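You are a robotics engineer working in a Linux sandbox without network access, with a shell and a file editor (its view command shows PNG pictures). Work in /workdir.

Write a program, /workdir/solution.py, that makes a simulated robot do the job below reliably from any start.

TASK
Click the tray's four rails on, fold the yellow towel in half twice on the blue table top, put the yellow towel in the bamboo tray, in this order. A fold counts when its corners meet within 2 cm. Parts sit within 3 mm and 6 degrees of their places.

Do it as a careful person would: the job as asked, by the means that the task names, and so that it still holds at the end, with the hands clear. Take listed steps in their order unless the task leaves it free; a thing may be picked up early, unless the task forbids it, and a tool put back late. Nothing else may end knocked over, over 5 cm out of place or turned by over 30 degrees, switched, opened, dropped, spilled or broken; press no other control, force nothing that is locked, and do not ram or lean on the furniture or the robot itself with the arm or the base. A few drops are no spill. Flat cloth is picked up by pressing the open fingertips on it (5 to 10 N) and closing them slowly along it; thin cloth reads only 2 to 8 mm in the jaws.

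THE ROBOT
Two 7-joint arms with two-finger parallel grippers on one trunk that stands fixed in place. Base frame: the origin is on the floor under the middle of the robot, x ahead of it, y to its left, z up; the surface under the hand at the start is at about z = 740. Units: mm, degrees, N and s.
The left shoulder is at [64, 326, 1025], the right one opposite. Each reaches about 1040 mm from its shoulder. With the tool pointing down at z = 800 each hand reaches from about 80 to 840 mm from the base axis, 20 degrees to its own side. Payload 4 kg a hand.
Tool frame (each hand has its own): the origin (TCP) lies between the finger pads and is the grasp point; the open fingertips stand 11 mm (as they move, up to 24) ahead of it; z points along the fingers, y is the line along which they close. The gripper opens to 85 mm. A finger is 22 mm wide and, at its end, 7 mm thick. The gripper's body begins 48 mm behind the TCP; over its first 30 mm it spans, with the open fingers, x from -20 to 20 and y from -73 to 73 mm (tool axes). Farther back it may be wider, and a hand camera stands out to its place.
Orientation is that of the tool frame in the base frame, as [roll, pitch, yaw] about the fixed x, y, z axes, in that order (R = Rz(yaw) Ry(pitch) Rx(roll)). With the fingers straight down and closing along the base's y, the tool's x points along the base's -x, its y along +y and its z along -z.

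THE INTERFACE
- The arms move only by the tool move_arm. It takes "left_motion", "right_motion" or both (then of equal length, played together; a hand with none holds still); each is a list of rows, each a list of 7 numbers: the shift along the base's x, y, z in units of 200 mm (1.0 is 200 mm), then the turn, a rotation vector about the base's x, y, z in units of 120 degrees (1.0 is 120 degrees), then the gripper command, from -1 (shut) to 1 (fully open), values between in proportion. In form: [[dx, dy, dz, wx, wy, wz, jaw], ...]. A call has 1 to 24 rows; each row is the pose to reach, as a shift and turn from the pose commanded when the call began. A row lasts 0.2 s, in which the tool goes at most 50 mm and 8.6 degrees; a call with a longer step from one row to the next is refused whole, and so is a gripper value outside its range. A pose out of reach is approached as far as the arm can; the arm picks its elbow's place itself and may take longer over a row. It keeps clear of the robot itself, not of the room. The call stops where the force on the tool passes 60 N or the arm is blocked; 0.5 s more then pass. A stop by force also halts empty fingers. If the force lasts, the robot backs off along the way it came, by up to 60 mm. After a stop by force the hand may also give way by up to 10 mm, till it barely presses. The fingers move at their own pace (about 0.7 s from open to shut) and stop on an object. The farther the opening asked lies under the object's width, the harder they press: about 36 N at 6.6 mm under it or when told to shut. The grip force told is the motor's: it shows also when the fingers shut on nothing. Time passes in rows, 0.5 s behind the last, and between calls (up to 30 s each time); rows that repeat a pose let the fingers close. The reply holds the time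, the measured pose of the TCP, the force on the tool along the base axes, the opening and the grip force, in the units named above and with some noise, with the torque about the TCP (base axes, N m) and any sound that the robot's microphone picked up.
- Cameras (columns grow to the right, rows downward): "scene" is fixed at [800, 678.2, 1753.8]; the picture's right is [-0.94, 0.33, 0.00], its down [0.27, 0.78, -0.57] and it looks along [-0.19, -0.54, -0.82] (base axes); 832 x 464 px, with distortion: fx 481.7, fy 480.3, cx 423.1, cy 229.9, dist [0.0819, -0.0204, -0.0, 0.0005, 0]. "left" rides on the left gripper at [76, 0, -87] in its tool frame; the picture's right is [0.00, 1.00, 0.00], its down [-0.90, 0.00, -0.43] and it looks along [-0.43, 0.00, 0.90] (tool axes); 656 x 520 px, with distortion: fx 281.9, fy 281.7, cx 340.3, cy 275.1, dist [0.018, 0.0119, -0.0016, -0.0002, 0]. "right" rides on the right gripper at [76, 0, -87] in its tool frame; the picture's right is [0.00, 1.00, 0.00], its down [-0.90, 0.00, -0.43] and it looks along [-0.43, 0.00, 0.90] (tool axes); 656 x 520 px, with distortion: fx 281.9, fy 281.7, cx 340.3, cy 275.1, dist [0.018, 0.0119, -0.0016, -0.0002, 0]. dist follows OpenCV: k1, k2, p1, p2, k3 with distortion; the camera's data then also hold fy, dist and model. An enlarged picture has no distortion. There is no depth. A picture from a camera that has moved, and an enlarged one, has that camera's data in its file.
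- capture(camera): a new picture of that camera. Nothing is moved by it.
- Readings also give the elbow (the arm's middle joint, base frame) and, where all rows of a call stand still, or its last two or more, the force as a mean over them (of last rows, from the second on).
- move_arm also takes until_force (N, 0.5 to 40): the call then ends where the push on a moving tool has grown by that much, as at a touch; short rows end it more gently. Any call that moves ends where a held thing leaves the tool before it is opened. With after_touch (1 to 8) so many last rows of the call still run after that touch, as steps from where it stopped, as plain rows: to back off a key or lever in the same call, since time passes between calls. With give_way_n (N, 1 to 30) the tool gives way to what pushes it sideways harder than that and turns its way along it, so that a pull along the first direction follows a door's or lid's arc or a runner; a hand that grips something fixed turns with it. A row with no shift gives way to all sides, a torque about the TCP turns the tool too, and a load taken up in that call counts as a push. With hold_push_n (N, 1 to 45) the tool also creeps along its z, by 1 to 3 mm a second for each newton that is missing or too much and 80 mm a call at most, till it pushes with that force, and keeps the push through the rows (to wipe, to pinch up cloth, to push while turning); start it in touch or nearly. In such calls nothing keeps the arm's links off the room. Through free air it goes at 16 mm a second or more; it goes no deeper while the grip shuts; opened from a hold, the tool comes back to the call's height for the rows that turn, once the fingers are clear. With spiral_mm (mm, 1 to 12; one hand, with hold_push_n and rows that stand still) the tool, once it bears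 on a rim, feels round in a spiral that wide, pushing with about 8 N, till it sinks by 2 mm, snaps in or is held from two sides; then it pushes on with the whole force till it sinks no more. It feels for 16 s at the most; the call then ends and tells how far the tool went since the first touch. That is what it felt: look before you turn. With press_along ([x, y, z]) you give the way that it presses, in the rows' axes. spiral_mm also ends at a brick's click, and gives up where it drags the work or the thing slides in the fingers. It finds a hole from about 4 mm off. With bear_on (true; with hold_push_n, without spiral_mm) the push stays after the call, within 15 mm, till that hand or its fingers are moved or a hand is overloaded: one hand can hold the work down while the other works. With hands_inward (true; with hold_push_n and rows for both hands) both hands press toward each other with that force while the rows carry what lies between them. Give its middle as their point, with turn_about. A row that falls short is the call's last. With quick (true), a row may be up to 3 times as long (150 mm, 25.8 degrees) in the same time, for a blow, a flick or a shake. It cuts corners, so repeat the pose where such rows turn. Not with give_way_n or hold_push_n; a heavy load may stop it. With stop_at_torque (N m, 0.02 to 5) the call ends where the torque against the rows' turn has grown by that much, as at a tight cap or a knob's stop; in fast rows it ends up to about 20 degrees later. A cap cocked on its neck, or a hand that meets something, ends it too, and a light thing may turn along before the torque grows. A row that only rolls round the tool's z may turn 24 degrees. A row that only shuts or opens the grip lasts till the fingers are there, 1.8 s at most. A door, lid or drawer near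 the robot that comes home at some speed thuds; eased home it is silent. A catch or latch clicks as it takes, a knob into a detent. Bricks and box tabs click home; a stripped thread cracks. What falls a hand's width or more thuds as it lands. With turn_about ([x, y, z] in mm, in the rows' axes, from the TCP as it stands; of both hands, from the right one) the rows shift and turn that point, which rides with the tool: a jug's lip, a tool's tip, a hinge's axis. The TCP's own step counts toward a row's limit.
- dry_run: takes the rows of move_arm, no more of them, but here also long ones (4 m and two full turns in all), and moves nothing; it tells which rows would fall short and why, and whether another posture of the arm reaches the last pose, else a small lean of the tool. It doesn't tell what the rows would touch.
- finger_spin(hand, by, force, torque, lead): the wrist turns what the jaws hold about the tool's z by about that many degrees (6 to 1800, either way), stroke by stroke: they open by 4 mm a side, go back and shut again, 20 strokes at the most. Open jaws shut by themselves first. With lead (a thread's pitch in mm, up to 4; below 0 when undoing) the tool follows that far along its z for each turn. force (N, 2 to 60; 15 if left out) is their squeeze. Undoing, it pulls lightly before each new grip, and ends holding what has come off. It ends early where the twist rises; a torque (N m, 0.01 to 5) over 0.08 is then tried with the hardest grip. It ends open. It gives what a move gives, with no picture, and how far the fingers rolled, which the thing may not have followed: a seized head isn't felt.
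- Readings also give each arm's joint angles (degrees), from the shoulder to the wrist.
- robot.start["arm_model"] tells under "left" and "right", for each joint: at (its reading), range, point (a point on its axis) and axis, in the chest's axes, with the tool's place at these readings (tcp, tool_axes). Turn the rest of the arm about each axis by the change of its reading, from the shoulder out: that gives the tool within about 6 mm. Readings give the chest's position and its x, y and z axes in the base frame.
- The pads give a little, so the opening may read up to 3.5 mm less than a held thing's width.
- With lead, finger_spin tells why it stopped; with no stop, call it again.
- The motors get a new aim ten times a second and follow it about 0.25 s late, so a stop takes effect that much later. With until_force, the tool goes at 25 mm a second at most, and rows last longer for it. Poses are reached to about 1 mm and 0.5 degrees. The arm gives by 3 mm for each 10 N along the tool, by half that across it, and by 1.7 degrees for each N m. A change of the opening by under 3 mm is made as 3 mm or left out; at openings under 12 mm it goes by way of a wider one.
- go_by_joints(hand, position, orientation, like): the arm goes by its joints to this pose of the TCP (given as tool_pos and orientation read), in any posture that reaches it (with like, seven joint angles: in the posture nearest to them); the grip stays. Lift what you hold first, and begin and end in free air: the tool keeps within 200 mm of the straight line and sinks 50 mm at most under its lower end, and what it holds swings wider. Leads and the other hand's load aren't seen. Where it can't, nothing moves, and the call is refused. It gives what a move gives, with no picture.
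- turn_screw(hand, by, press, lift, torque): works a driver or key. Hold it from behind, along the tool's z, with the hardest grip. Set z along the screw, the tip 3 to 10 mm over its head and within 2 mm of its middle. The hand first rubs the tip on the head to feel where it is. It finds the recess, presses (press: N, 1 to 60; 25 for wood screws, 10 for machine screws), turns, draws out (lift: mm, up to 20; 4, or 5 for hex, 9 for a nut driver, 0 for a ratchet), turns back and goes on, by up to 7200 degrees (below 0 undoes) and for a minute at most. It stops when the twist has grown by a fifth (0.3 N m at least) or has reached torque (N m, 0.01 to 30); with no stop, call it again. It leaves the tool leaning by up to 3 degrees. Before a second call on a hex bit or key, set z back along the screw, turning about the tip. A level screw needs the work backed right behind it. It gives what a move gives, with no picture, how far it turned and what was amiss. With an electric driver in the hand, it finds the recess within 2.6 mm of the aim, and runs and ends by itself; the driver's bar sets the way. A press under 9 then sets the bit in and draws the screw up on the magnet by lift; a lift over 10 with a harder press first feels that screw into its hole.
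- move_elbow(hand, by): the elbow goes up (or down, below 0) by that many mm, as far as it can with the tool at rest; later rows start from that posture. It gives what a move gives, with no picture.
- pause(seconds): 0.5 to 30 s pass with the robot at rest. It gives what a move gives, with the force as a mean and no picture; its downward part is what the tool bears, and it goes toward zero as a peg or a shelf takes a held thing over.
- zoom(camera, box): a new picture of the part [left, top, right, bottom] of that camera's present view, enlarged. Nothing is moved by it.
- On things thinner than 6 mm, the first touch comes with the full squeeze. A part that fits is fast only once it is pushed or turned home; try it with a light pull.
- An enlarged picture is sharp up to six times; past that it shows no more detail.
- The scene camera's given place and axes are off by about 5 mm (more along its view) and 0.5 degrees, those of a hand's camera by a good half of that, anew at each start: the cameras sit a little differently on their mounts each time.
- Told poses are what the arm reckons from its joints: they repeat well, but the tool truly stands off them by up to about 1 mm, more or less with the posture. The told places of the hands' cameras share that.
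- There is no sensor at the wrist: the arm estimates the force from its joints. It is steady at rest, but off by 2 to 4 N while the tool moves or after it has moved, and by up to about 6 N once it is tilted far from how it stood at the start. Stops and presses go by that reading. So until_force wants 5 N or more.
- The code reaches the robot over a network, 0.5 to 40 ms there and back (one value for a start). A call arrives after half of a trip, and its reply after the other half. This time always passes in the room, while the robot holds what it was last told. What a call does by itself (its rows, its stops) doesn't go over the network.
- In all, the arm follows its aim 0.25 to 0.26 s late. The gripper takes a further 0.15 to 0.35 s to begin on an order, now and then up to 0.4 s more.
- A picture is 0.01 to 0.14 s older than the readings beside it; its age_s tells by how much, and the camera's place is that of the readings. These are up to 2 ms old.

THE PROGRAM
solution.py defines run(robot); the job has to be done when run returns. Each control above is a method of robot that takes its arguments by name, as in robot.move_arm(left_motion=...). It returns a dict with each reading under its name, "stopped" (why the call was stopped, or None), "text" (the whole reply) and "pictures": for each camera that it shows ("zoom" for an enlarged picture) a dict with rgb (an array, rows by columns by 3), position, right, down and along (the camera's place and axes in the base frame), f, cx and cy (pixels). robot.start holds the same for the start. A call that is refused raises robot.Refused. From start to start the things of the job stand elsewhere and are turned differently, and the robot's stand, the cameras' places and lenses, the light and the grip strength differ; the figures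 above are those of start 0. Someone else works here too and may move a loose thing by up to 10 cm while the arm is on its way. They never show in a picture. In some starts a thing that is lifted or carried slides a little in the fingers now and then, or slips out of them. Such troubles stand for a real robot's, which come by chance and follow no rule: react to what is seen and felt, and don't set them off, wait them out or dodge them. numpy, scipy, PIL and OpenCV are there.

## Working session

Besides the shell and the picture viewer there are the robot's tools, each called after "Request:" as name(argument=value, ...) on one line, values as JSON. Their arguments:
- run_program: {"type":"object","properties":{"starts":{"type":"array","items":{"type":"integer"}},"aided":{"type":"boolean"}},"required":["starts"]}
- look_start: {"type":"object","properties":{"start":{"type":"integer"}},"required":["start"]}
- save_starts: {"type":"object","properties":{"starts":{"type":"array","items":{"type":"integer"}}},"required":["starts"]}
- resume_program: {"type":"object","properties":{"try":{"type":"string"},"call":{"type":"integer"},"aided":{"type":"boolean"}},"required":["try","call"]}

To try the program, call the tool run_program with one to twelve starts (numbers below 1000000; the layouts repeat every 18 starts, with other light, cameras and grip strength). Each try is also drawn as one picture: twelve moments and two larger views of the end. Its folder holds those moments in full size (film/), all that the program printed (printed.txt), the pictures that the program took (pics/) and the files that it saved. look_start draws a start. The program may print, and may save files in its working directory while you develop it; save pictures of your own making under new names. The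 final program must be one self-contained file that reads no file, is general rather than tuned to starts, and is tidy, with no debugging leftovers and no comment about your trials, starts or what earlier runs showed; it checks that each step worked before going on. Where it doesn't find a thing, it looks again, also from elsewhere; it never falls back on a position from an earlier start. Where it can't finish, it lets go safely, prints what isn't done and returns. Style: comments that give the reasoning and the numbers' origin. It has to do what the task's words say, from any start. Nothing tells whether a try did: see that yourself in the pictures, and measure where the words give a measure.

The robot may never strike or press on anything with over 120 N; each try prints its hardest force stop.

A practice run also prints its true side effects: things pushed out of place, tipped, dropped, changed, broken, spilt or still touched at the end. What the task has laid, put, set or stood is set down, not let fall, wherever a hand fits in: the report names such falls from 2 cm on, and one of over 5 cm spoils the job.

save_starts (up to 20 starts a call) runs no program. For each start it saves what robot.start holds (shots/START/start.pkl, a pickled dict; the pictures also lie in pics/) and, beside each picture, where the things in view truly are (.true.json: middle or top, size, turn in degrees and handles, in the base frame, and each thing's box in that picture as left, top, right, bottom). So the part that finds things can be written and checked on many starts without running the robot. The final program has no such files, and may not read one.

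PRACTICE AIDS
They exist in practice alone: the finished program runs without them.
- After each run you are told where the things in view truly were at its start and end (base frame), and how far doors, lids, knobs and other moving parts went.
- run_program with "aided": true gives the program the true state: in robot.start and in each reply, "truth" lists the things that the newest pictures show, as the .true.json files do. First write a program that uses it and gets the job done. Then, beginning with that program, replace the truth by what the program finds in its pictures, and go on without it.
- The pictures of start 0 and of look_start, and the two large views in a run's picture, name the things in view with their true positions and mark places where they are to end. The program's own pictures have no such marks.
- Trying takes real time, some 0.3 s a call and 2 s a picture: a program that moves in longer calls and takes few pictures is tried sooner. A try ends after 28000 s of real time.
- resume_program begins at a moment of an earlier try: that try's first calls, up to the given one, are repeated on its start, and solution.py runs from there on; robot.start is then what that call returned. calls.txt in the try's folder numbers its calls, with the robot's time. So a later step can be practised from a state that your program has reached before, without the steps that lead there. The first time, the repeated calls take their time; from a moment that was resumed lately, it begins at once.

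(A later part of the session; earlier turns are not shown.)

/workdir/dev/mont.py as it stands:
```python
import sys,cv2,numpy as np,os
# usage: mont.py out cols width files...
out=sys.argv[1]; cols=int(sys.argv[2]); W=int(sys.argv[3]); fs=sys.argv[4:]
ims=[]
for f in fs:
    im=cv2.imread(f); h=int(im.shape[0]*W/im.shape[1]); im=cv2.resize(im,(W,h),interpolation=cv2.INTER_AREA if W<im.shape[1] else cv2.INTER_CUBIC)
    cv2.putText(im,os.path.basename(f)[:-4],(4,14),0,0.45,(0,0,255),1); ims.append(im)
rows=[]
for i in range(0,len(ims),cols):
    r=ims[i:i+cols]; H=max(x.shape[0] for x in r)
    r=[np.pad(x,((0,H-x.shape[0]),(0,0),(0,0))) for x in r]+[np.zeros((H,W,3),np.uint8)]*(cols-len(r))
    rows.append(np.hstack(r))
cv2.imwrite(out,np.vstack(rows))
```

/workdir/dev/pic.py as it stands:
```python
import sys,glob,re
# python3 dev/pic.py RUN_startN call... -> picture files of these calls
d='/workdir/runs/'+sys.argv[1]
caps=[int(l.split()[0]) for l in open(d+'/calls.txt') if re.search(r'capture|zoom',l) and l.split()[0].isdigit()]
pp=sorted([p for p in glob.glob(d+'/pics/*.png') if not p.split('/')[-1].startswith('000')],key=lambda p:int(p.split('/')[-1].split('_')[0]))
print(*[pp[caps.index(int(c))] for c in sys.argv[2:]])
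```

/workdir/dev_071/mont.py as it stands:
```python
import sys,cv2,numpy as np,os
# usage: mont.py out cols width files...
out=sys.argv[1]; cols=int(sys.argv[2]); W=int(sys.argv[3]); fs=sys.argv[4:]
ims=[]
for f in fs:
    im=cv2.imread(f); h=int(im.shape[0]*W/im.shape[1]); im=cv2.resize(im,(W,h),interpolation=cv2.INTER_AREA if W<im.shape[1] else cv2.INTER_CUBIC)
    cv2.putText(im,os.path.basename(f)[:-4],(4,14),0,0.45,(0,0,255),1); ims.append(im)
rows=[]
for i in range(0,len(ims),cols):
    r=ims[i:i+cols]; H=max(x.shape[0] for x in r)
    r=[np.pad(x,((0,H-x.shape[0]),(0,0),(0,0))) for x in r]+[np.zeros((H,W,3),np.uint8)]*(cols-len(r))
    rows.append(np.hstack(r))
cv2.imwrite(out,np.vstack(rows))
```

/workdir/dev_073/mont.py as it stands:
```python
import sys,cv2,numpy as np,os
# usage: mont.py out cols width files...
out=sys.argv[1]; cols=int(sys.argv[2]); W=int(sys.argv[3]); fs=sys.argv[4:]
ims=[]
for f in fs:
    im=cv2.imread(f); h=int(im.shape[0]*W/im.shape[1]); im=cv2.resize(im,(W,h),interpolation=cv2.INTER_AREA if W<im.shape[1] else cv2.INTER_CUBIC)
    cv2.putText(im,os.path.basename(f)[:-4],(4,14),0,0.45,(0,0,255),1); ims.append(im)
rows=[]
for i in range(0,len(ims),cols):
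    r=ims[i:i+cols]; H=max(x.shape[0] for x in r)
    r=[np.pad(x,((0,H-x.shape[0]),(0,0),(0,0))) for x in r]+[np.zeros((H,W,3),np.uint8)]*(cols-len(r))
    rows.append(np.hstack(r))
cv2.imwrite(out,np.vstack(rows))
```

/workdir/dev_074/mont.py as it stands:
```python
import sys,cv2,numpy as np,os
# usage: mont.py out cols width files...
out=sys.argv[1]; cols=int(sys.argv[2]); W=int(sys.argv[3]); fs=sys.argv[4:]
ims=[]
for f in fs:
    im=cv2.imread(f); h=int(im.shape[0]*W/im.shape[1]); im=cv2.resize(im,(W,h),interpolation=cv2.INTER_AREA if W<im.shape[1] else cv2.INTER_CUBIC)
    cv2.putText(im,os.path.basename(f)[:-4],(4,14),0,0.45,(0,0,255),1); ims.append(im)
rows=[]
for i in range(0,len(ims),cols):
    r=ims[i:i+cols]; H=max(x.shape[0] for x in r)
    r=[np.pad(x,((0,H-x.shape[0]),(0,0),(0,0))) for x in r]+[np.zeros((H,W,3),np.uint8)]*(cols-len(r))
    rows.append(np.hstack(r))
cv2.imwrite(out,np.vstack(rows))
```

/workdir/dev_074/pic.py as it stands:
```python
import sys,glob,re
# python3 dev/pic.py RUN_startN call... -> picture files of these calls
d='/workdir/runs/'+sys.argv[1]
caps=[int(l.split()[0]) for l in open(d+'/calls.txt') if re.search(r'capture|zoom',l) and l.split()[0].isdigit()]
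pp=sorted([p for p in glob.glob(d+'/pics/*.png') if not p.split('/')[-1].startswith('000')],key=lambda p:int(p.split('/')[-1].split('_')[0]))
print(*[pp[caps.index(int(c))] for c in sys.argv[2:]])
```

```bash
cd /workdir; for r in runs/076_start16[3-9] runs/076_start17*; do echo == $r; grep -E "pinched|guess|under|entered|scooped|IRON1" $r/log.txt | cut -c1-230 | awk 'NR>1 && NR<=11'; done 2>/dev/null | head -130
```

```text
== runs/076_start163
[409 560s] IRON1 [315.3 225.8 325.1 224.6] [ 2.4 10.1 10.1  3.1] 3.23 misfit 10.1
[416 571s]   pinched [[454,-25,3],[440,-39,1],[429,279,1],[441,286,1]] (20 318 14 311 305 325) w 7.50 85.3 tips [[630,14,3],[399,-401,256]] top 22
[420 581s]    guess [429.9 -31.2] seen [449.  -42.4]
[421 581s]   under [[466,-29,3],[450,-44,1],[431,273,1],[443,281,1]] (22 318 14 311 304 325) w 4.80 70.0 tips [[619,17,66],[531,-23,33]] top 87
[424 584s]   entered [[514,4,10],[451,-43,1],[431,273,1],[443,281,1]] (79 317 14 286 282 324) w 4.80 70.4 tips [[620,17,66],[560,43,32]] top 89
[428 589s]   scooped [[505,-9,11],[443,-37,26],[431,273,1],[443,281,1]] (70 311 14 297 292 319) w 4.80 2.00 tips [[619,17,66],[465,-5,8]] top 90
[432 594s]    guess [429.9 -31.2] seen [468.7 -55.1]
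[433 594s]   under [[524,-15,17],[471,-56,1],[440,259,1],[452,267,1]] (69 317 14 291 287 324) w 4.80 70.4 tips [[619,14,93],[531,-24,31]] top 115
[436 597s]   entered [[551,51,17],[537,-11,4],[440,259,1],[452,267,1]] (65 287 14 238 236 291) w 4.80 70.7 tips [[619,14,93],[560,43,32]] top 114
[440 602s]   scooped [[464,-27,17],[453,-23,7],[443,261,1],[455,268,1]] (15 284 14 296 289 291) w 4.80 2.40 tips [[618,14,91],[486,-11,9]] top 111
== runs/076_start164
[342 454s] IRON1 [324.  229.1 320.9 223. ] [4.  9.6 9.6 4.3] 6.66 misfit 10.1
[349 464s]   pinched [[536,-40,3],[535,-52,4],[530,259,1],[548,264,2]] (12 311 19 304 299 316) w 6.50 85.3 tips [[726,-16,4],[399,-400,255]] top 27
[353 473s]    guess [528.2 -48.8] seen [539.6 -50.3]
[354 473s]   under [[542,-42,3],[539,-52,3],[530,259,1],[548,264,2]] (10 311 19 306 301 316) w 3.20 70.6 tips [[715,-11,65],[624,-47,33]] top 88
[357 476s]   entered [[573,-45,21],[540,-51,4],[531,259,1],[548,264,2]] (38 310 18 311 308 315) w 3.20 70.6 tips [[715,-10,64],[659,14,32]] top 86
[361 483s]   scooped [[530,-24,23],[530,-37,28],[531,257,1],[548,263,3]] (14 295 18 288 282 302) w 2.90 8.60 tips [[715,-11,65],[544,-10,11]] top 82
[365 488s]    guess [528.2 -48.8] seen [551.  -62.3]
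[366 488s]   under [[542,-51,2],[552,-67,4],[535,241,1],[552,248,3]] (19 308 18 299 292 315) w 2.90 70.9 tips [[716,-15,93],[626,-50,32]] top 111
[369 491s]   entered [[553,-6,24],[559,-67,4],[536,240,1],[552,246,3]] (64 308 17 253 248 313) w 2.90 70.9 tips [[716,-15,93],[658,16,32]] top 111
[373 497s]   scooped [[554,-53,27],[538,-58,25],[537,240,1],[554,246,3]] (17 299 18 300 295 305) w 2.90 3.20 tips [[715,-16,93],[571,-25,9]] top 110
== runs/076_start165
[373 509s] IRON1 [322.4 228.3 321.9 227.5] [3.  3.5 3.5 3. ] 1.84 misfit 8.62
[380 520s]   pinched [[425,-23,3],[422,-26,1],[414,293,1],[421,294,2]] (5 319 7 317 316 320) w 8.50 85.1 tips [[616,23,2],[400,-399,257]] top 22
[384 530s]    guess [416.  -21.9] seen [433.7 -30.4]
[385 530s]   under [[437,-27,3],[433,-30,1],[416,288,1],[424,290,2]] (5 318 8 317 316 320) w 5.90 69.9 tips [[605,27,63],[516,-16,32]] top 84
[388 533s]   entered [[464,-2,29],[433,-30,4],[416,287,1],[424,289,2]] (49 317 8 295 294 319) w 5.90 69.9 tips [[605,27,63],[546,49,32]] top 84
[392 538s]   scooped [[476,-12,22],[422,-24,22],[417,287,1],[425,289,2]] (55 312 8 306 305 314) w 4.40 1.50 tips [[605,27,63],[451,5,8]] top 84
[396 543s]    guess [416.  -21.9] seen [449.5 -41.4]
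[397 543s]   under [[495,-22,22],[449,-45,5],[428,272,1],[436,274,2]] (54 318 8 302 302 319) w 4.40 69.9 tips [[606,23,92],[517,-16,32]] top 113
[400 546s]   entered [[522,21,20],[511,-14,14],[429,271,1],[437,272,2]] (37 297 8 266 267 296) w 4.40 69.9 tips [[606,23,92],[547,49,32]] top 113
[404 551s]   scooped [[454,-4,17],[454,-28,30],[431,273,1],[439,275,2]] (27 303 8 280 278 305) w 4.40 4.40 tips [[588,18,76],[472,2,14]] top 94
== runs/076_start166
[481 636s] IRON1 [320.7 222.4 319.4 228.1] [2.6 3.7 6.4 6.4] 4.83 misfit 8.21
[488 647s]   pinched [[453,-28,2],[462,-32,2],[448,283,1],[485,278,5]] (10 315 38 308 311 311) w 8.40 84.9 tips [[642,12,2],[399,-400,255]] top 24
[492 656s]    guess [442.  -29.1] seen [462.9 -32. ]
[493 656s]   under [[463,-32,1],[473,-36,2],[451,278,1],[488,273,5]] (11 315 38 306 310 309) w 5.90 69.8 tips [[631,16,62],[541,-25,32]] top 84
[496 659s]   entered [[517,3,11],[475,-35,4],[451,278,1],[488,273,5]] (57 314 38 272 283 308) w 5.90 70.1 tips [[631,16,62],[573,40,32]] top 84
[500 664s]   scooped [[501,-14,18],[464,-29,27],[451,276,1],[489,272,5]] (41 306 38 287 295 303) w 5.90 2.80 tips [[631,16,62],[481,0,8]] top 84
[504 669s]    guess [442.  -29.1] seen [499.7 -34.6]
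[505 669s]   under [[514,-26,3],[506,-42,3],[462,263,1],[499,258,5]] (18 308 38 284 294 300) w 5.90 70.7 tips [[632,13,92],[542,-26,32]] top 114
[508 672s]   entered [[540,33,6],[541,20,1],[462,263,1],[499,258,5]] (14 256 38 229 243 242) w 5.90 70.7 tips [[631,13,92],[573,39,33]] top 114
[512 676s]   scooped [[533,-2,1],[546,3,5],[462,263,1],[499,258,5]] (14 273 38 262 274 259) w 5.90 0.00 tips [[632,13,92],[517,-2,7]] top 115
== runs/076_start167
[397 544s] IRON1 [319.1 228.5 329.7 224.7] [ 4.9 11.5 11.5  4.9] 6.47 misfit 13.7
[404 555s]   pinched [[446,-36,2],[452,-45,6],[436,271,1],[448,280,1]] (12 316 15 316 307 325) w 7.50 85.3 tips [[629,1,2],[400,-399,256]] top 24
[408 564s]    guess [440.2 -43.1] seen [457.3 -42.4]
[409 564s]   under [[454,-41,2],[461,-49,7],[441,266,1],[453,275,1]] (12 316 15 316 307 324) w 4.10 71.9 tips [[618,6,64],[529,-38,33]] top 85
[412 567s]   entered [[503,-18,8],[467,-47,8],[441,266,1],[453,274,1]] (46 314 14 296 291 321) w 4.10 69.3 tips [[618,6,63],[560,28,32]] top 85
[416 572s]   scooped [[494,-26,18],[451,-43,29],[441,265,1],[454,273,1]] (48 309 15 302 296 317) w 4.10 2.00 tips [[618,6,63],[475,-11,8]] top 85
[420 577s]    guess [440.2 -43.1] seen [485.2 -55.6]
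[421 577s]   under [[517,-34,20],[485,-63,8],[452,249,1],[465,257,1]] (45 314 15 296 291 321) w 4.10 69.9 tips [[619,1,92],[530,-38,32]] top 114
[424 581s]   entered [[535,10,32],[559,12,1],[452,249,1],[465,257,1]] (39 260 15 259 255 262) w 4.10 69.9 tips [[619,1,92],[561,27,32]] top 114
[428 585s]   scooped [[522,2,26],[552,-5,1],[452,249,1],[465,257,1]] (40 273 15 262 258 276) w 4.10 0.00 tips [[619,1,92],[502,-18,7]] top 114
== runs/076_start168
[619 816s] IRON1 [321.2 226.5 321.9 228.1] [4.4 8.  8.  4.4] 1.08 misfit 8.22
[626 827s]   pinched [[434,-8,3],[434,-17,1],[423,301,1],[431,308,1]] (9 318 11 316 309 325) w 8.50 85.1 tips [[624,35,2],[400,-400,256]] top 23
[630 836s]    guess [425.5 -11.6] seen [443.4 -16. ]
[631 836s]   under [[446,-6,3],[443,-16,2],[423,301,1],[431,307,1]] (10 318 10 313 308 323) w 7.20 70.4 tips [[613,40,65],[525,-4,32]] top 81
[634 839s]   entered [[498,28,5],[448,-15,2],[423,301,1],[431,307,1]] (66 317 10 287 283 322) w 7.20 70.4 tips [[613,40,65],[555,61,32]] top 85
[638 844s]   scooped [[488,17,9],[434,-9,25],[422,300,1],[430,306,1]] (62 310 10 295 291 316) w 7.20 2.30 tips [[613,40,65],[459,18,8]] top 81
[689 914s]   pinched [[514,-5,4],[515,-61,5],[520,-60,2],[533,-52,2]] (56 6 15 51 55 20) w 5.90 7.20 tips [[536,161,3],[445,16,4]] top 38
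== runs/076_start169
[408 547s] IRON1 [318.6 225.5 323.8 226.2] [1.9 8.  8.  3.2] 2.74 misfit 8.03
[415 558s]   pinched [[426,-22,2],[428,-31,3],[418,287,1],[426,295,1]] (9 318 11 317 309 326) w 9.20 85.2 tips [[616,15,3],[400,-399,257]] top 20
[419 568s]    guess [419.9 -27.5] seen [439.5 -36.5]
[420 568s]   under [[436,-26,1],[440,-35,1],[420,282,1],[428,291,1]] (10 318 12 317 308 326) w 8.80 70.3 tips [[605,19,65],[517,-22,32]] top 82
[423 571s]   entered [[478,-4,7],[444,-35,2],[421,282,1],[428,290,1]] (46 318 11 298 292 325) w 8.80 70.3 tips [[605,19,64],[547,42,32]] top 81
[427 576s]   scooped [[470,-11,14],[428,-30,22],[420,282,1],[428,290,1]] (47 313 11 304 298 321) w 8.40 1.90 tips [[605,19,65],[457,-1,8]] top 81
[431 581s]    guess [419.9 -27.5] seen [454.1 -52.4]
[432 581s]   under [[490,-25,12],[454,-52,5],[433,265,1],[440,273,1]] (46 318 11 302 296 325) w 8.40 70.8 tips [[606,14,93],[516,-22,32]] top 110
[435 584s]   entered [[524,24,11],[522,-12,8],[433,264,1],[441,272,1]] (36 290 11 262 257 295) w 8.80 70.8 tips [[605,15,93],[547,43,32]] top 110
[439 589s]   scooped [[485,-4,7],[456,-27,19],[433,264,1],[441,272,1]] (39 292 11 280 273 300) w 8.40 1.60 tips [[605,15,93],[471,-9,7]] top 110
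== runs/076_start170
[504 655s] IRON1 [318.6 229.8 320.9 222.3] [4.  5.9 5.9 4. ] 3.96 misfit 11.6
[511 665s]   pinched [[469,-24,3],[449,-37,2],[431,280,1],[442,282,2]] (24 318 11 307 306 319) w 6.50 85.2 tips [[617,9,2],[400,-400,256]] top 27
[515 675s]    guess [429.7 -27.9] seen [456.3 -40.1]
[516 675s]   under [[475,-28,3],[456,-41,1],[436,275,1],[447,277,2]] (23 317 11 306 306 318) w 4.00 70.1 tips [[606,14,64],[516,-23,32]] top 90
[519 678s]   entered [[477,104,6],[455,-40,1],[436,275,1],[447,277,2]] (146 316 11 176 176 317) w 4.70 70.7 tips [[605,16,63],[550,39,32]] top 87
[523 683s]   scooped [[487,96,11],[447,-34,25],[436,274,1],[447,276,2]] (137 309 11 185 185 311) w 4.00 1.60 tips [[606,14,64],[475,-3,8]] top 88
[527 689s]    guess [429.7 -27.9] seen [471.9 -50.9]
[528 689s]   under [[498,82,3],[470,-55,5],[445,258,1],[456,260,2]] (140 314 11 183 184 315) w 4.00 69.8 tips [[608,9,92],[517,-24,32]] top 116
[531 692s]   entered [[538,100,6],[476,-55,2],[446,257,1],[457,260,2]] (167 313 11 179 182 316) w 4.00 70.1 tips [[607,9,91],[550,39,32]] top 115
[535 696s]   scooped [[483,74,12],[442,-48,26],[448,258,1],[459,260,2]] (129 307 11 188 188 309) w 3.70 1.90 tips [[607,9,92],[483,-7,8]] top 110
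== runs/076_start172
[312 424s] IRON1 [316.2 226.5 322.9 223.7] [2.3 4.7 4.7 3.8] 3.66 misfit 6.86
[319 435s]   pinched [[432,-38,8],[431,-37,3],[440,279,1],[449,277,3]] (5 316 9 315 317 315) w 6.70 85.1 tips [[625,-7,2],[400,-400,256]] top 18
[323 444s]    guess [421.9 -40.2] seen [439.6 -36.1]
[324 444s]   under [[442,-38,6],[441,-37,3],[440,278,1],[449,277,3]] (3 315 9 315 316 314) w 6.40 70.1 tips [[615,-2,65],[525,-41,32]] top 81
[327 447s]   entered [[487,-23,3],[455,-35,3],[440,277,1],[449,275,3]] (34 312 9 300 304 310) w 6.40 70.4 tips [[615,-2,65],[558,22,32]] top 80
[331 452s]   scooped [[469,-33,23],[433,-31,25],[440,276,1],[448,274,3]] (36 308 8 308 311 306) w 6.40 2.40 tips [[615,-2,65],[459,-8,8]] top 80
[381 515s]   pinched [[532,-51,7],[519,-80,6],[528,-82,3],[524,-72,1]] (32 10 11 23 32 11) w 8.80 6.40 tips [[534,135,3],[449,-7,4]] top 37
== runs/076_start173
[265 371s] IRON1 [321.3 224.8 318.5 222.2] [3.8 9.6 9.6 3.8] 1.83 misfit 9.65
[272 381s]   pinched [[598,-40,30],[573,-64,3],[580,249,1],[586,249,4]] (44 313 7 290 291 313) w 4.30 85.0 tips [[760,-17,3],[400,-400,256]] top 30
[276 391s]    guess [560.7 -52.1] seen [569.8 -63.4]
[277 391s]   under [[598,-41,30],[569,-62,4],[580,249,1],[586,249,4]] (44 311 7 291 292 311) w 3.90 70.6 tips [[748,-11,60],[657,-49,32]] top 84
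[280 394s]   entered [[613,-45,20],[570,-62,4],[580,249,1],[586,249,4]] (49 311 7 296 296 311) w 3.90 70.6 tips [[748,-11,60],[691,15,32]] top 81
[284 400s]   scooped [[605,-38,32],[562,-54,26],[580,249,1],[586,250,4]] (46 305 7 290 290 306) w 3.90 2.00 tips [[748,-11,60],[588,-27,8]] top 83
[288 405s]    guess [560.7 -52.1] seen [591.7 -74. ]
[289 405s]   under [[619,-43,29],[593,-73,3],[580,240,1],[587,240,4]] (47 313 8 286 287 313) w 3.90 69.4 tips [[751,-16,94],[660,-49,32]] top 117
[292 408s]   entered [[661,-8,18],[666,-45,5],[581,238,1],[588,238,4]] (40 296 8 257 259 294) w 3.90 69.8 tips [[751,-17,94],[693,15,32]] top 117
[296 413s]   scooped [[587,-4,26],[583,-59,24],[581,238,1],[588,239,4]] (55 298 8 244 243 299) w 3.90 2.00 tips [[751,-16,94],[609,-32,8]] top 111
== runs/076_start174
[345 474s] IRON1 [324.9 218.2 323.9 210.9] [3.2 7.6 5.8 3.2] 1.58 misfit 26.3
[401 539s] IRON1 [320.2 229.6 325.8 206.8] [ 2.8  5.5 29.1  2.9] 10.6 misfit 34.4
[457 610s] IRON1 [315.4 228.  326.6 233.9] [3.1 8.5 8.1 8.1] 1.42 misfit 19.8
[464 621s]   pinched [[616,-16,5],[639,-19,4],[612,296,1],[605,301,12]] (23 316 14 317 312 322) w 5.10 85.3 tips [[817,31,4],[399,-400,256]] top 20
[468 630s]    guess [609.4 -19.1] seen [621.6 -17.8]
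[469 630s]   under [[621,-18,1],[644,-20,4],[612,295,1],[605,300,12]] (23 317 14 319 313 322) w 2.40 69.4 tips [[807,36,62],[720,-7,32]] top 76
[472 634s]   entered [[621,-17,1],[646,-20,4],[612,295,1],[605,300,12]] (25 317 14 318 312 323) w 2.40 69.4 tips [[807,36,63],[747,59,31]] top 76
[476 640s]   scooped [[617,-13,22],[638,-14,25],[612,295,1],[605,299,12]] (21 311 14 312 309 315) w 2.40 2.40 tips [[807,36,63],[638,13,7]] top 76
[534 720s]   pinched [[523,-73,5],[543,-58,6],[526,-79,2],[513,-74,1]] (25 27 14 11 7 34) w 4.80 6.80 tips [[534,142,3],[441,-4,3]] top 40
```

```bash
cd /workdir; sed -n '/^def scoop/,/^def holding/p' dev_071/foldwork.py; sed -n '/^def scoop/,/^def holding/p' dev_074/foldwork.py;  for r in runs/071_start* runs/074_start*; do echo == $r; grep -E "pinched|guess|under|entered|scooped|IRON1" $r/log.txt | cut -c1-200 | grep -B3 -m1 scooped; done 2>/dev/null | head -130
```

```text
def scoop(bench, hand, corner, heading, inward, layers):
    """Go under the edge beside the other hand, which holds it up, run along it and take the corner flat
    between the pads. A pinch there would curl the corner and shift its layers. Returns where it lay."""
    def jaws(far, depth, opening, rise=0.0):
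        # At 58 degrees the open knuckles just clear the top; the lower finger is 7 mm thick.
        tip = at(corner + far * along + depth * inward, TABLE_Z + 7 + rise)
        return finger_pose(tip_pose(tip, heading - 180, 58 * inward, opening), inward)

    along = way(heading)
    entry = (tip_of(bench.q[OTHER[hand]])[:2] - corner) @ along - 90
    bench.move(**{hand: [jaws(entry, -30, 70, 150), jaws(entry, -15, 70)]})
    seen = find_corner(bench, bench.look(hand), corner, -along - inward)
    dbg_seen(bench, corner, seen)
    bench.move(**{hand: jaws(entry, BITE + 6, 70)}, step=8)
    corner = corner + along * ((seen - corner) @ along)
    bench.move(**{hand: jaws(NIP, BITE, 50)}, step=8)
    bench.move(**{hand: [jaws(NIP, BITE, w) for w in (40, 30, 22, 14, 6, 0)]}, rest=2)
    dbg_mark(bench, "scooped", 0)
    if bench.width(hand) < 0.7 * layers:
        raise Mishap("the fingers did not get the corner")
    return corner


def take_side(bench, corner, crease, inward, hold, layers):
    """Take a side of the folded towel: the left hand pinches it near the crease, where the layers can't
    shift, and lifts it; the right hand scoops the loose corners."""
    along = unit(crease - corner)
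    crease = pinch_edge(bench, {"left": hold}, {"left": crease - 8 * along}, angle(along), inward)["left"]
    carry(bench, [{"left": changed(bench.q["left"], shift=at(-8 * along, P['lift']))}], 12)
    return {"left": crease, "right": scoop(bench, "right", corner, angle(along), inward, layers)}


def holding(holds, corners, heading, ahead, place, share=1.0):
def scoop(bench, hand, corner, heading, inward, bite):
    """Go under the edge beside the other hand, which holds it up, run along it and take the corner flat
    between the pads. A pinch there would curl the corner and shift its layers. Returns where it lay."""
    def jaws(far, depth, opening, rise=0.0):
        # At 58 degrees the open knuckles just clear the top; the lower finger is 7 mm thick.
        tip = at(corner + far * along + depth * inward, TABLE_Z + 7 + rise)
        return finger_pose(tip_pose(tip, heading - 180, 58 * inward, opening), inward)

    along = way(heading)
    entry = (tip_of(bench.q[OTHER[hand]])[:2] - corner) @ along - 90
    bench.move(**{hand: [jaws(entry, -30, 70, 150 * (bench.q[hand][2] > 850)), jaws(entry, -15, 70)]})
    seen = find_corner(bench, bench.look(hand), corner, -along - inward)
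    dbg_seen(bench, corner, seen)
    bench.move(**{hand: jaws(entry, bite + 6, 70)}, step=8)
    corner = corner + along * ((seen - corner) @ along)
    bench.move(**{hand: jaws(NIP, bite, 50)}, step=8)
    bench.move(**{hand: [jaws(NIP, bite, w) for w in (40, 30, 22, 14, 6, 0)]}, rest=2)
    dbg_mark(bench, "scooped", 0)
    return corner


def take_side(bench, corner, crease, inward, holds):
    """Take a side of the folded towel: the left hand pinches it near the crease, where the layers can't
    shift, and lifts it; the right hand scoops the loose end. Two layers laid flat read 2.3 mm in the jaws."""
    along = unit(crease - corner)
    crease = pinch_edge(bench, {"left": holds["left"]}, {"left": crease - 8 * along}, angle(along), inward)["left"]
    for attempt, rise in enumerate((P['lift'], 25)):
        carry(bench, [{"left": changed(bench.q["left"], shift=at(-rise / 9 * along, rise))}], 12)
        held = scoop(bench, "right", corner, angle(along), inward, holds["right"].depth)
        if abs(bench.width("right") - 2.3) < 0.45 or attempt:
            break
        q = finger_pose(changed(bench.q["right"], opening=50), inward)
        bench.move(right=[q, changed(q, shift=at(-65 * inward, 0))], step=10)
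    if bench.width("right") < 1.4:
        raise Mishap("the fingers did not get the corner")
    return {"left": crease, "right": held}


def holding(holds, corners, heading, ahead, place, share=1.0):
== runs/071_start100
[300 408s]   pinched [[426,-18,1],[438,-31,4],[426,284,1],[446,296,1]] (18 315 23 315 302 327) w 5.70 84.8 tips [[615,12,2],[400,-400,257]] top 26
[304 417s]    guess [423.4 -27.6] seen [437.2 -23.5]
[305 417s]   under [[435,-23,1],[450,-34,3],[430,280,1],[451,291,1]] (19 315 24 314 303 325) w 4.40 69.7 tips [[604,15,62],[515,-15,32]] top 85
[309 423s]   scooped [[428,-20,22],[439,-30,27],[430,278,1],[451,290,1]] (16 309 24 312 299 321) w 4.40 2.30 tips [[604,15,62],[455,1,8]] top 85
== runs/071_start101
[267 376s]   pinched [[421,-18,12],[418,-33,3],[415,281,1],[427,286,1]] (18 314 13 304 299 319) w 7.90 85.1 tips [[594,6,2],[399,-400,256]] top 26
[271 385s]    guess [411.6 -28.2] seen [428.2 -33.4]
[272 385s]   under [[426,-24,8],[428,-36,2],[418,278,1],[429,282,1]] (14 314 12 306 302 318) w 4.40 69.3 tips [[584,11,62],[494,-20,33]] top 82
[276 391s]   scooped [[411,-24,28],[417,-30,23],[418,275,1],[429,279,1]] (10 306 12 305 300 310) w 4.40 2.40 tips [[584,11,62],[447,-1,8]] top 82
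== runs/071_start103
== runs/071_start104
[413 589s]   pinched [[447,-18,6],[441,-27,1],[419,287,1],[437,288,2]] (12 315 18 306 306 315) w 6.70 85.1 tips [[621,21,1],[400,-400,256]] top 31
[417 598s]    guess [434.9 -23.2] seen [449.9 -27.1]
[418 598s]   under [[456,-19,5],[450,-28,1],[419,287,1],[437,288,2]] (12 317 18 308 308 316) w 2.90 72.0 tips [[611,25,62],[521,-12,32]] top 92
[422 605s]   scooped [[446,-18,22],[443,-22,23],[419,284,1],[437,285,2]] (5 308 18 304 304 308) w 2.90 2.40 tips [[611,26,62],[468,4,8]] top 92
== runs/071_start106
[337 463s]   pinched [[476,-28,3],[476,-34,1],[471,279,1],[485,289,1]] (6 313 17 317 307 323) w 8.80 85.3 tips [[662,7,2],[399,-399,256]] top 18
[341 471s]    guess [469.3 -31. ] seen [483.7 -38.7]
[342 471s]   under [[483,-34,3],[484,-39,1],[473,274,1],[487,284,1]] (5 313 17 318 308 323) w 7.50 70.4 tips [[652,12,60],[561,-20,33]] top 77
[346 477s]   scooped [[473,-29,23],[476,-33,21],[474,273,1],[487,283,1]] (5 307 16 313 303 317) w 7.50 2.40 tips [[651,12,60],[502,-4,8]] top 77
== runs/071_start107
[444 651s]   pinched [[443,-30,2],[446,-39,2],[433,274,1],[450,284,2]] (9 313 20 314 304 323) w 9.60 85.2 tips [[622,7,1],[401,-399,256]] top 27
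[448 661s]    guess [438.3 -36.3] seen [452.9 -40.4]
[449 661s]   under [[449,-30,2],[454,-40,2],[433,274,1],[450,284,2]] (11 315 20 314 304 324) w 8.80 70.4 tips [[612,12,62],[522,-25,32]] top 88
[453 667s]   scooped [[436,-25,26],[444,-34,22],[433,272,1],[447,280,2]] (13 307 16 306 298 315) w 8.40 2.40 tips [[612,12,62],[471,-8,8]] top 88
== runs/071_start108
[451 629s]   pinched [[444,-29,8],[449,-35,2],[433,278,3],[448,284,2]] (10 313 16 313 307 319) w 6.00 85.3 tips [[627,12,1],[400,-400,256]] top 24
[455 638s]    guess [435.3 -33.1] seen [457.5 -37.5]
[456 638s]   under [[455,-33,3],[459,-38,2],[435,274,3],[450,280,2]] (6 313 16 313 308 318) w 4.30 70.0 tips [[617,16,62],[528,-20,32]] top 85
[460 644s]   scooped [[446,-32,18],[449,-34,19],[435,273,3],[450,279,2]] (4 308 16 311 306 313) w 4.30 2.40 tips [[617,16,62],[475,-5,8]] top 84
== runs/071_start110
[319 424s]   pinched [[458,-1,3],[458,-11,1],[437,306,1],[442,304,3]] (10 318 6 305 308 315) w 8.70 85.1 tips [[634,42,2],[401,-399,256]] top 26
[323 434s]    guess [448.4  -4.8] seen [461.5 -10. ]
[324 434s]   under [[461,-4,3],[463,-10,1],[437,306,1],[442,304,3]] (7 317 6 309 311 315) w 7.10 72.0 tips [[624,46,62],[536,10,32]] top 86
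[328 441s]   scooped [[446,-4,19],[453,-5,21],[437,304,1],[442,302,3]] (7 310 6 306 309 308) w 7.10 2.30 tips [[623,46,62],[478,22,8]] top 86
== runs/071_start96
[550 710s]   pinched [[436,-14,1],[451,-28,3],[429,286,9],[449,299,1]] (21 315 25 313 300 327) w 4.80 85.2 tips [[621,25,2],[400,-400,255]] top 26
[554 720s]    guess [435.2 -23. ] seen [450.1 -24.6]
[555 720s]   under [[443,-15,1],[457,-28,3],[430,284,10],[450,297,1]] (19 313 25 312 299 325) w 4.50 71.5 tips [[610,30,61],[522,-9,33]] top 85
[559 726s]   scooped [[436,-12,22],[446,-21,26],[430,282,10],[451,296,1]] (14 304 27 309 294 318) w 4.50 2.50 tips [[610,29,60],[467,5,8]] top 85
== runs/071_start97
[364 500s]   pinched [[451,-20,3],[413,-26,2],[426,287,1],[445,289,2]] (38 313 19 309 308 317) w 9.70 85.3 tips [[599,7,1],[401,-400,256]] top 25
[368 509s]    guess [405.9 -17.6] seen [420.9 -27.4]
[369 509s]   under [[456,-19,5],[419,-26,2],[426,287,1],[445,289,2]] (38 313 19 308 307 316) w 9.40 71.6 tips [[588,12,61],[497,-14,32]] top 79
[373 516s]   scooped [[440,-17,23],[409,-18,22],[426,286,1],[445,287,3]] (31 305 19 305 304 308) w 9.40 2.90 tips [[588,12,61],[442,7,8]] top 79
== runs/071_start98
[375 493s]   pinched [[440,-16,16],[445,-29,3],[427,285,2],[443,296,2]] (19 315 19 312 302 325) w 8.40 85.2 tips [[621,21,2],[400,-400,256]] top 24
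[379 502s]    guess [430.6 -21.9] seen [452.7 -27.5]
[380 502s]   under [[443,-17,10],[453,-28,2],[427,285,2],[444,296,2]] (17 314 20 313 303 324) w 7.20 71.6 tips [[610,25,61],[521,-10,33]] top 80
[384 508s]   scooped [[440,-15,20],[444,-22,23],[427,284,2],[443,295,2]] (9 307 19 311 300 318) w 7.20 2.40 tips [[610,25,61],[471,5,8]] top 80
== runs/071_start99
[446 604s]   pinched [[442,-20,10],[442,-30,2],[431,284,9],[442,292,3]] (13 314 15 312 304 322) w 8.30 85.1 tips [[623,18,1],[400,-400,257]] top 21
[450 613s]    guess [433.9 -23.1] seen [448.6 -28.2]
[451 613s]   under [[445,-21,5],[449,-30,2],[431,284,9],[442,292,3]] (10 315 15 313 305 322) w 8.00 71.5 tips [[613,22,61],[524,-10,33]] top 79
[455 619s]   scooped [[439,-19,22],[440,-23,24],[430,283,9],[442,290,4]] (5 307 15 310 302 314) w 8.00 2.40 tips [[613,22,61],[466,4,8]] top 79
== runs/074_start144
[426 558s]   pinched [[445,-36,3],[439,-38,1],[425,281,1],[428,280,3]] (7 319 4 316 318 318) w 5.90 85.2 tips [[627,18,1],[400,-400,257]] top 27
[430 568s]    guess [426.9 -32.1] seen [452.1 -46.8]
[431 568s]   under [[458,-45,4],[452,-47,2],[434,271,1],[438,270,3]] (7 319 5 316 317 317) w 3.70 70.4 tips [[616,21,72],[526,-18,33]] top 95
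[435 574s]   scooped [[447,-37,29],[440,-38,24],[435,271,1],[439,270,3]] (9 310 5 308 310 309) w 3.70 2.50 tips [[615,21,71],[469,-3,8]] top 95
== runs/074_start145
[545 674s]   pinched [[452,-43,2],[443,-39,1],[430,279,1],[432,274,3]] (10 318 6 318 323 313) w 2.80 85.2 tips [[629,15,2],[400,-400,256]] top 20
[549 683s]    guess [428.6 -36.5] seen [454.1 -45.7]
[550 683s]   under [[465,-50,2],[454,-47,1],[438,271,1],[439,266,3]] (11 318 5 317 322 313) w 2.80 70.4 tips [[618,19,73],[530,-21,33]] top 91
[554 689s]   scooped [[455,-45,31],[442,-38,24],[438,270,1],[440,265,3]] (16 309 6 312 317 304) w 2.80 2.40 tips [[618,19,72],[470,-8,8]] top 90
== runs/074_start146
== runs/074_start147
== runs/074_start148
== runs/074_start150
== runs/074_start151
[486 621s]   pinched [[435,-49,2],[431,-46,1],[423,271,1],[427,269,3]] (5 317 5 318 320 315) w 7.80 85.1 tips [[620,3,2],[400,-399,255]] top 25
[490 631s]    guess [420.  -43.5] seen [450.8 -55.6]
[491 631s]   under [[455,-57,2],[451,-54,1],[434,261,1],[438,259,3]] (5 315 5 316 319 313) w 3.70 69.9 tips [[609,7,72],[520,-28,32]] top 97
[495 637s]   scooped [[442,-21,10],[438,-21,1],[434,261,1],[438,259,3]] (10 282 5 280 282 280) w 3.70 1.90 tips [[609,7,72],[468,-15,7]] top 96
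== runs/074_start153
[448 585s]   pinched [[500,-58,3],[460,-57,2],[445,258,7],[472,255,3]] (40 315 27 314 321 312) w 6.90 85.3 tips [[645,39,1],[399,-400,256]] top 30
[452 594s]    guess [446.7 -71.7] seen [476.1 -58.3]
[453 594s]   under [[520,-52,4],[476,-59,2],[453,253,7],[481,249,3]] (45 313 29 304 312 308) w 6.40 69.2 tips [[633,42,72],[559,-29,32]] top 98
[457 601s]   scooped [[509,-55,25],[462,-56,18],[453,253,7],[480,249,3]] (48 309 28 306 314 306) w 6.40 2.40 tips [[632,42,72],[487,-33,8]] top 97
== runs/074_start155
[283 420s]   pinched [[461,-58,6],[453,-53,3],[434,262,1],[426,255,2]] (10 316 11 315 321 309) w 8.80 85.0 tips [[644,2,2],[399,-400,256]] top 24
[287 429s]    guess [446.1 -58. ] seen [466.9 -63.3]
[288 429s]   under [[477,-67,8],[467,-61,3],[446,250,1],[438,244,2]] (13 312 10 313 319 306) w 5.60 72.1 tips [[633,5,71],[546,-38,33]] top 87
[292 436s]   scooped [[473,-63,30],[458,-53,20],[447,250,1],[439,243,2]] (21 304 11 309 315 297) w 5.60 2.40 tips [[633,5,71],[481,-27,8]] top 87
== runs/074_start157
[392 494s]   pinched [[440,-37,2],[435,-36,1],[424,281,2],[427,279,4]] (5 317 4 316 318 315) w 6.80 85.2 tips [[621,15,2],[400,-399,256]] top 21
[396 504s]    guess [420.4 -31.2] seen [447.8 -44.3]
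[397 504s]   under [[453,-46,2],[448,-44,1],[434,271,2],[437,270,4]] (5 315 4 316 318 314) w 3.20 70.4 tips [[610,19,73],[521,-17,32]] top 93
[401 510s]   scooped [[440,-42,28],[434,-9,8],[435,270,2],[438,269,4]] (39 279 4 312 313 278) w 3.20 2.40 tips [[610,19,73],[465,-3,8]] top 93
== runs/074_start159
[442 606s]   pinched [[443,-33,3],[441,-36,1],[437,282,1],[444,286,2]] (4 318 8 319 315 322) w 6.70 85.1 tips [[632,11,2],[400,-399,256]] top 21
[446 616s]    guess [430.  -29.2] seen [450.7 -44.6]
[447 616s]   under [[454,-40,3],[451,-43,1],[442,275,1],[449,278,2]] (5 318 8 318 315 321) w 4.40 70.3 tips [[620,14,71],[530,-18,32]] top 89
[451 623s]   scooped [[446,-36,29],[439,-35,25],[442,272,1],[449,275,2]] (8 308 8 312 309 311) w 4.40 2.20 tips [[620,14,71],[469,-4,7]] top 89
== runs/074_start160
[398 524s]   pinched [[477,-31,3],[479,-33,3],[470,284,1],[482,284,2]] (3 317 12 315 315 317) w 7.90 85.1 tips [[664,12,2],[400,-400,256]] top 29
[402 533s]    guess [466.8 -30.4] seen [487.2 -42. ]
[403 533s]   under [[490,-37,3],[489,-39,1],[472,277,1],[484,277,2]] (3 316 12 314 315 316) w 6.40 70.4 tips [[653,16,73],[563,-18,32]] top 92
[407 540s]   scooped [[480,-32,27],[477,-31,21],[475,274,1],[487,275,2]] (7 306 12 308 307 307) w 4.40 2.40 tips [[653,16,72],[505,-4,7]] top 92
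```

```bash
cd /workdir; F=""; for s in 163:424 165:388 169:423 172:327 174:472 168:634; do r=076_start${s%:*}; c=${s#*:}; F="$F $(python3 dev/pic.py $r $((c+1)))"; done; echo $F; python3 dev/mont.py pics/m.png 3 600 $F
```

```text
/workdir/runs/076_start163/pics/468_right.png /workdir/runs/076_start165/pics/430_right.png /workdir/runs/076_start169/pics/466_right.png /workdir/runs/076_start172/pics/365_right.png /workdir/runs/076_start174/pics/516_right.png /workdir/runs/076_start168/pics/685_right.png
```

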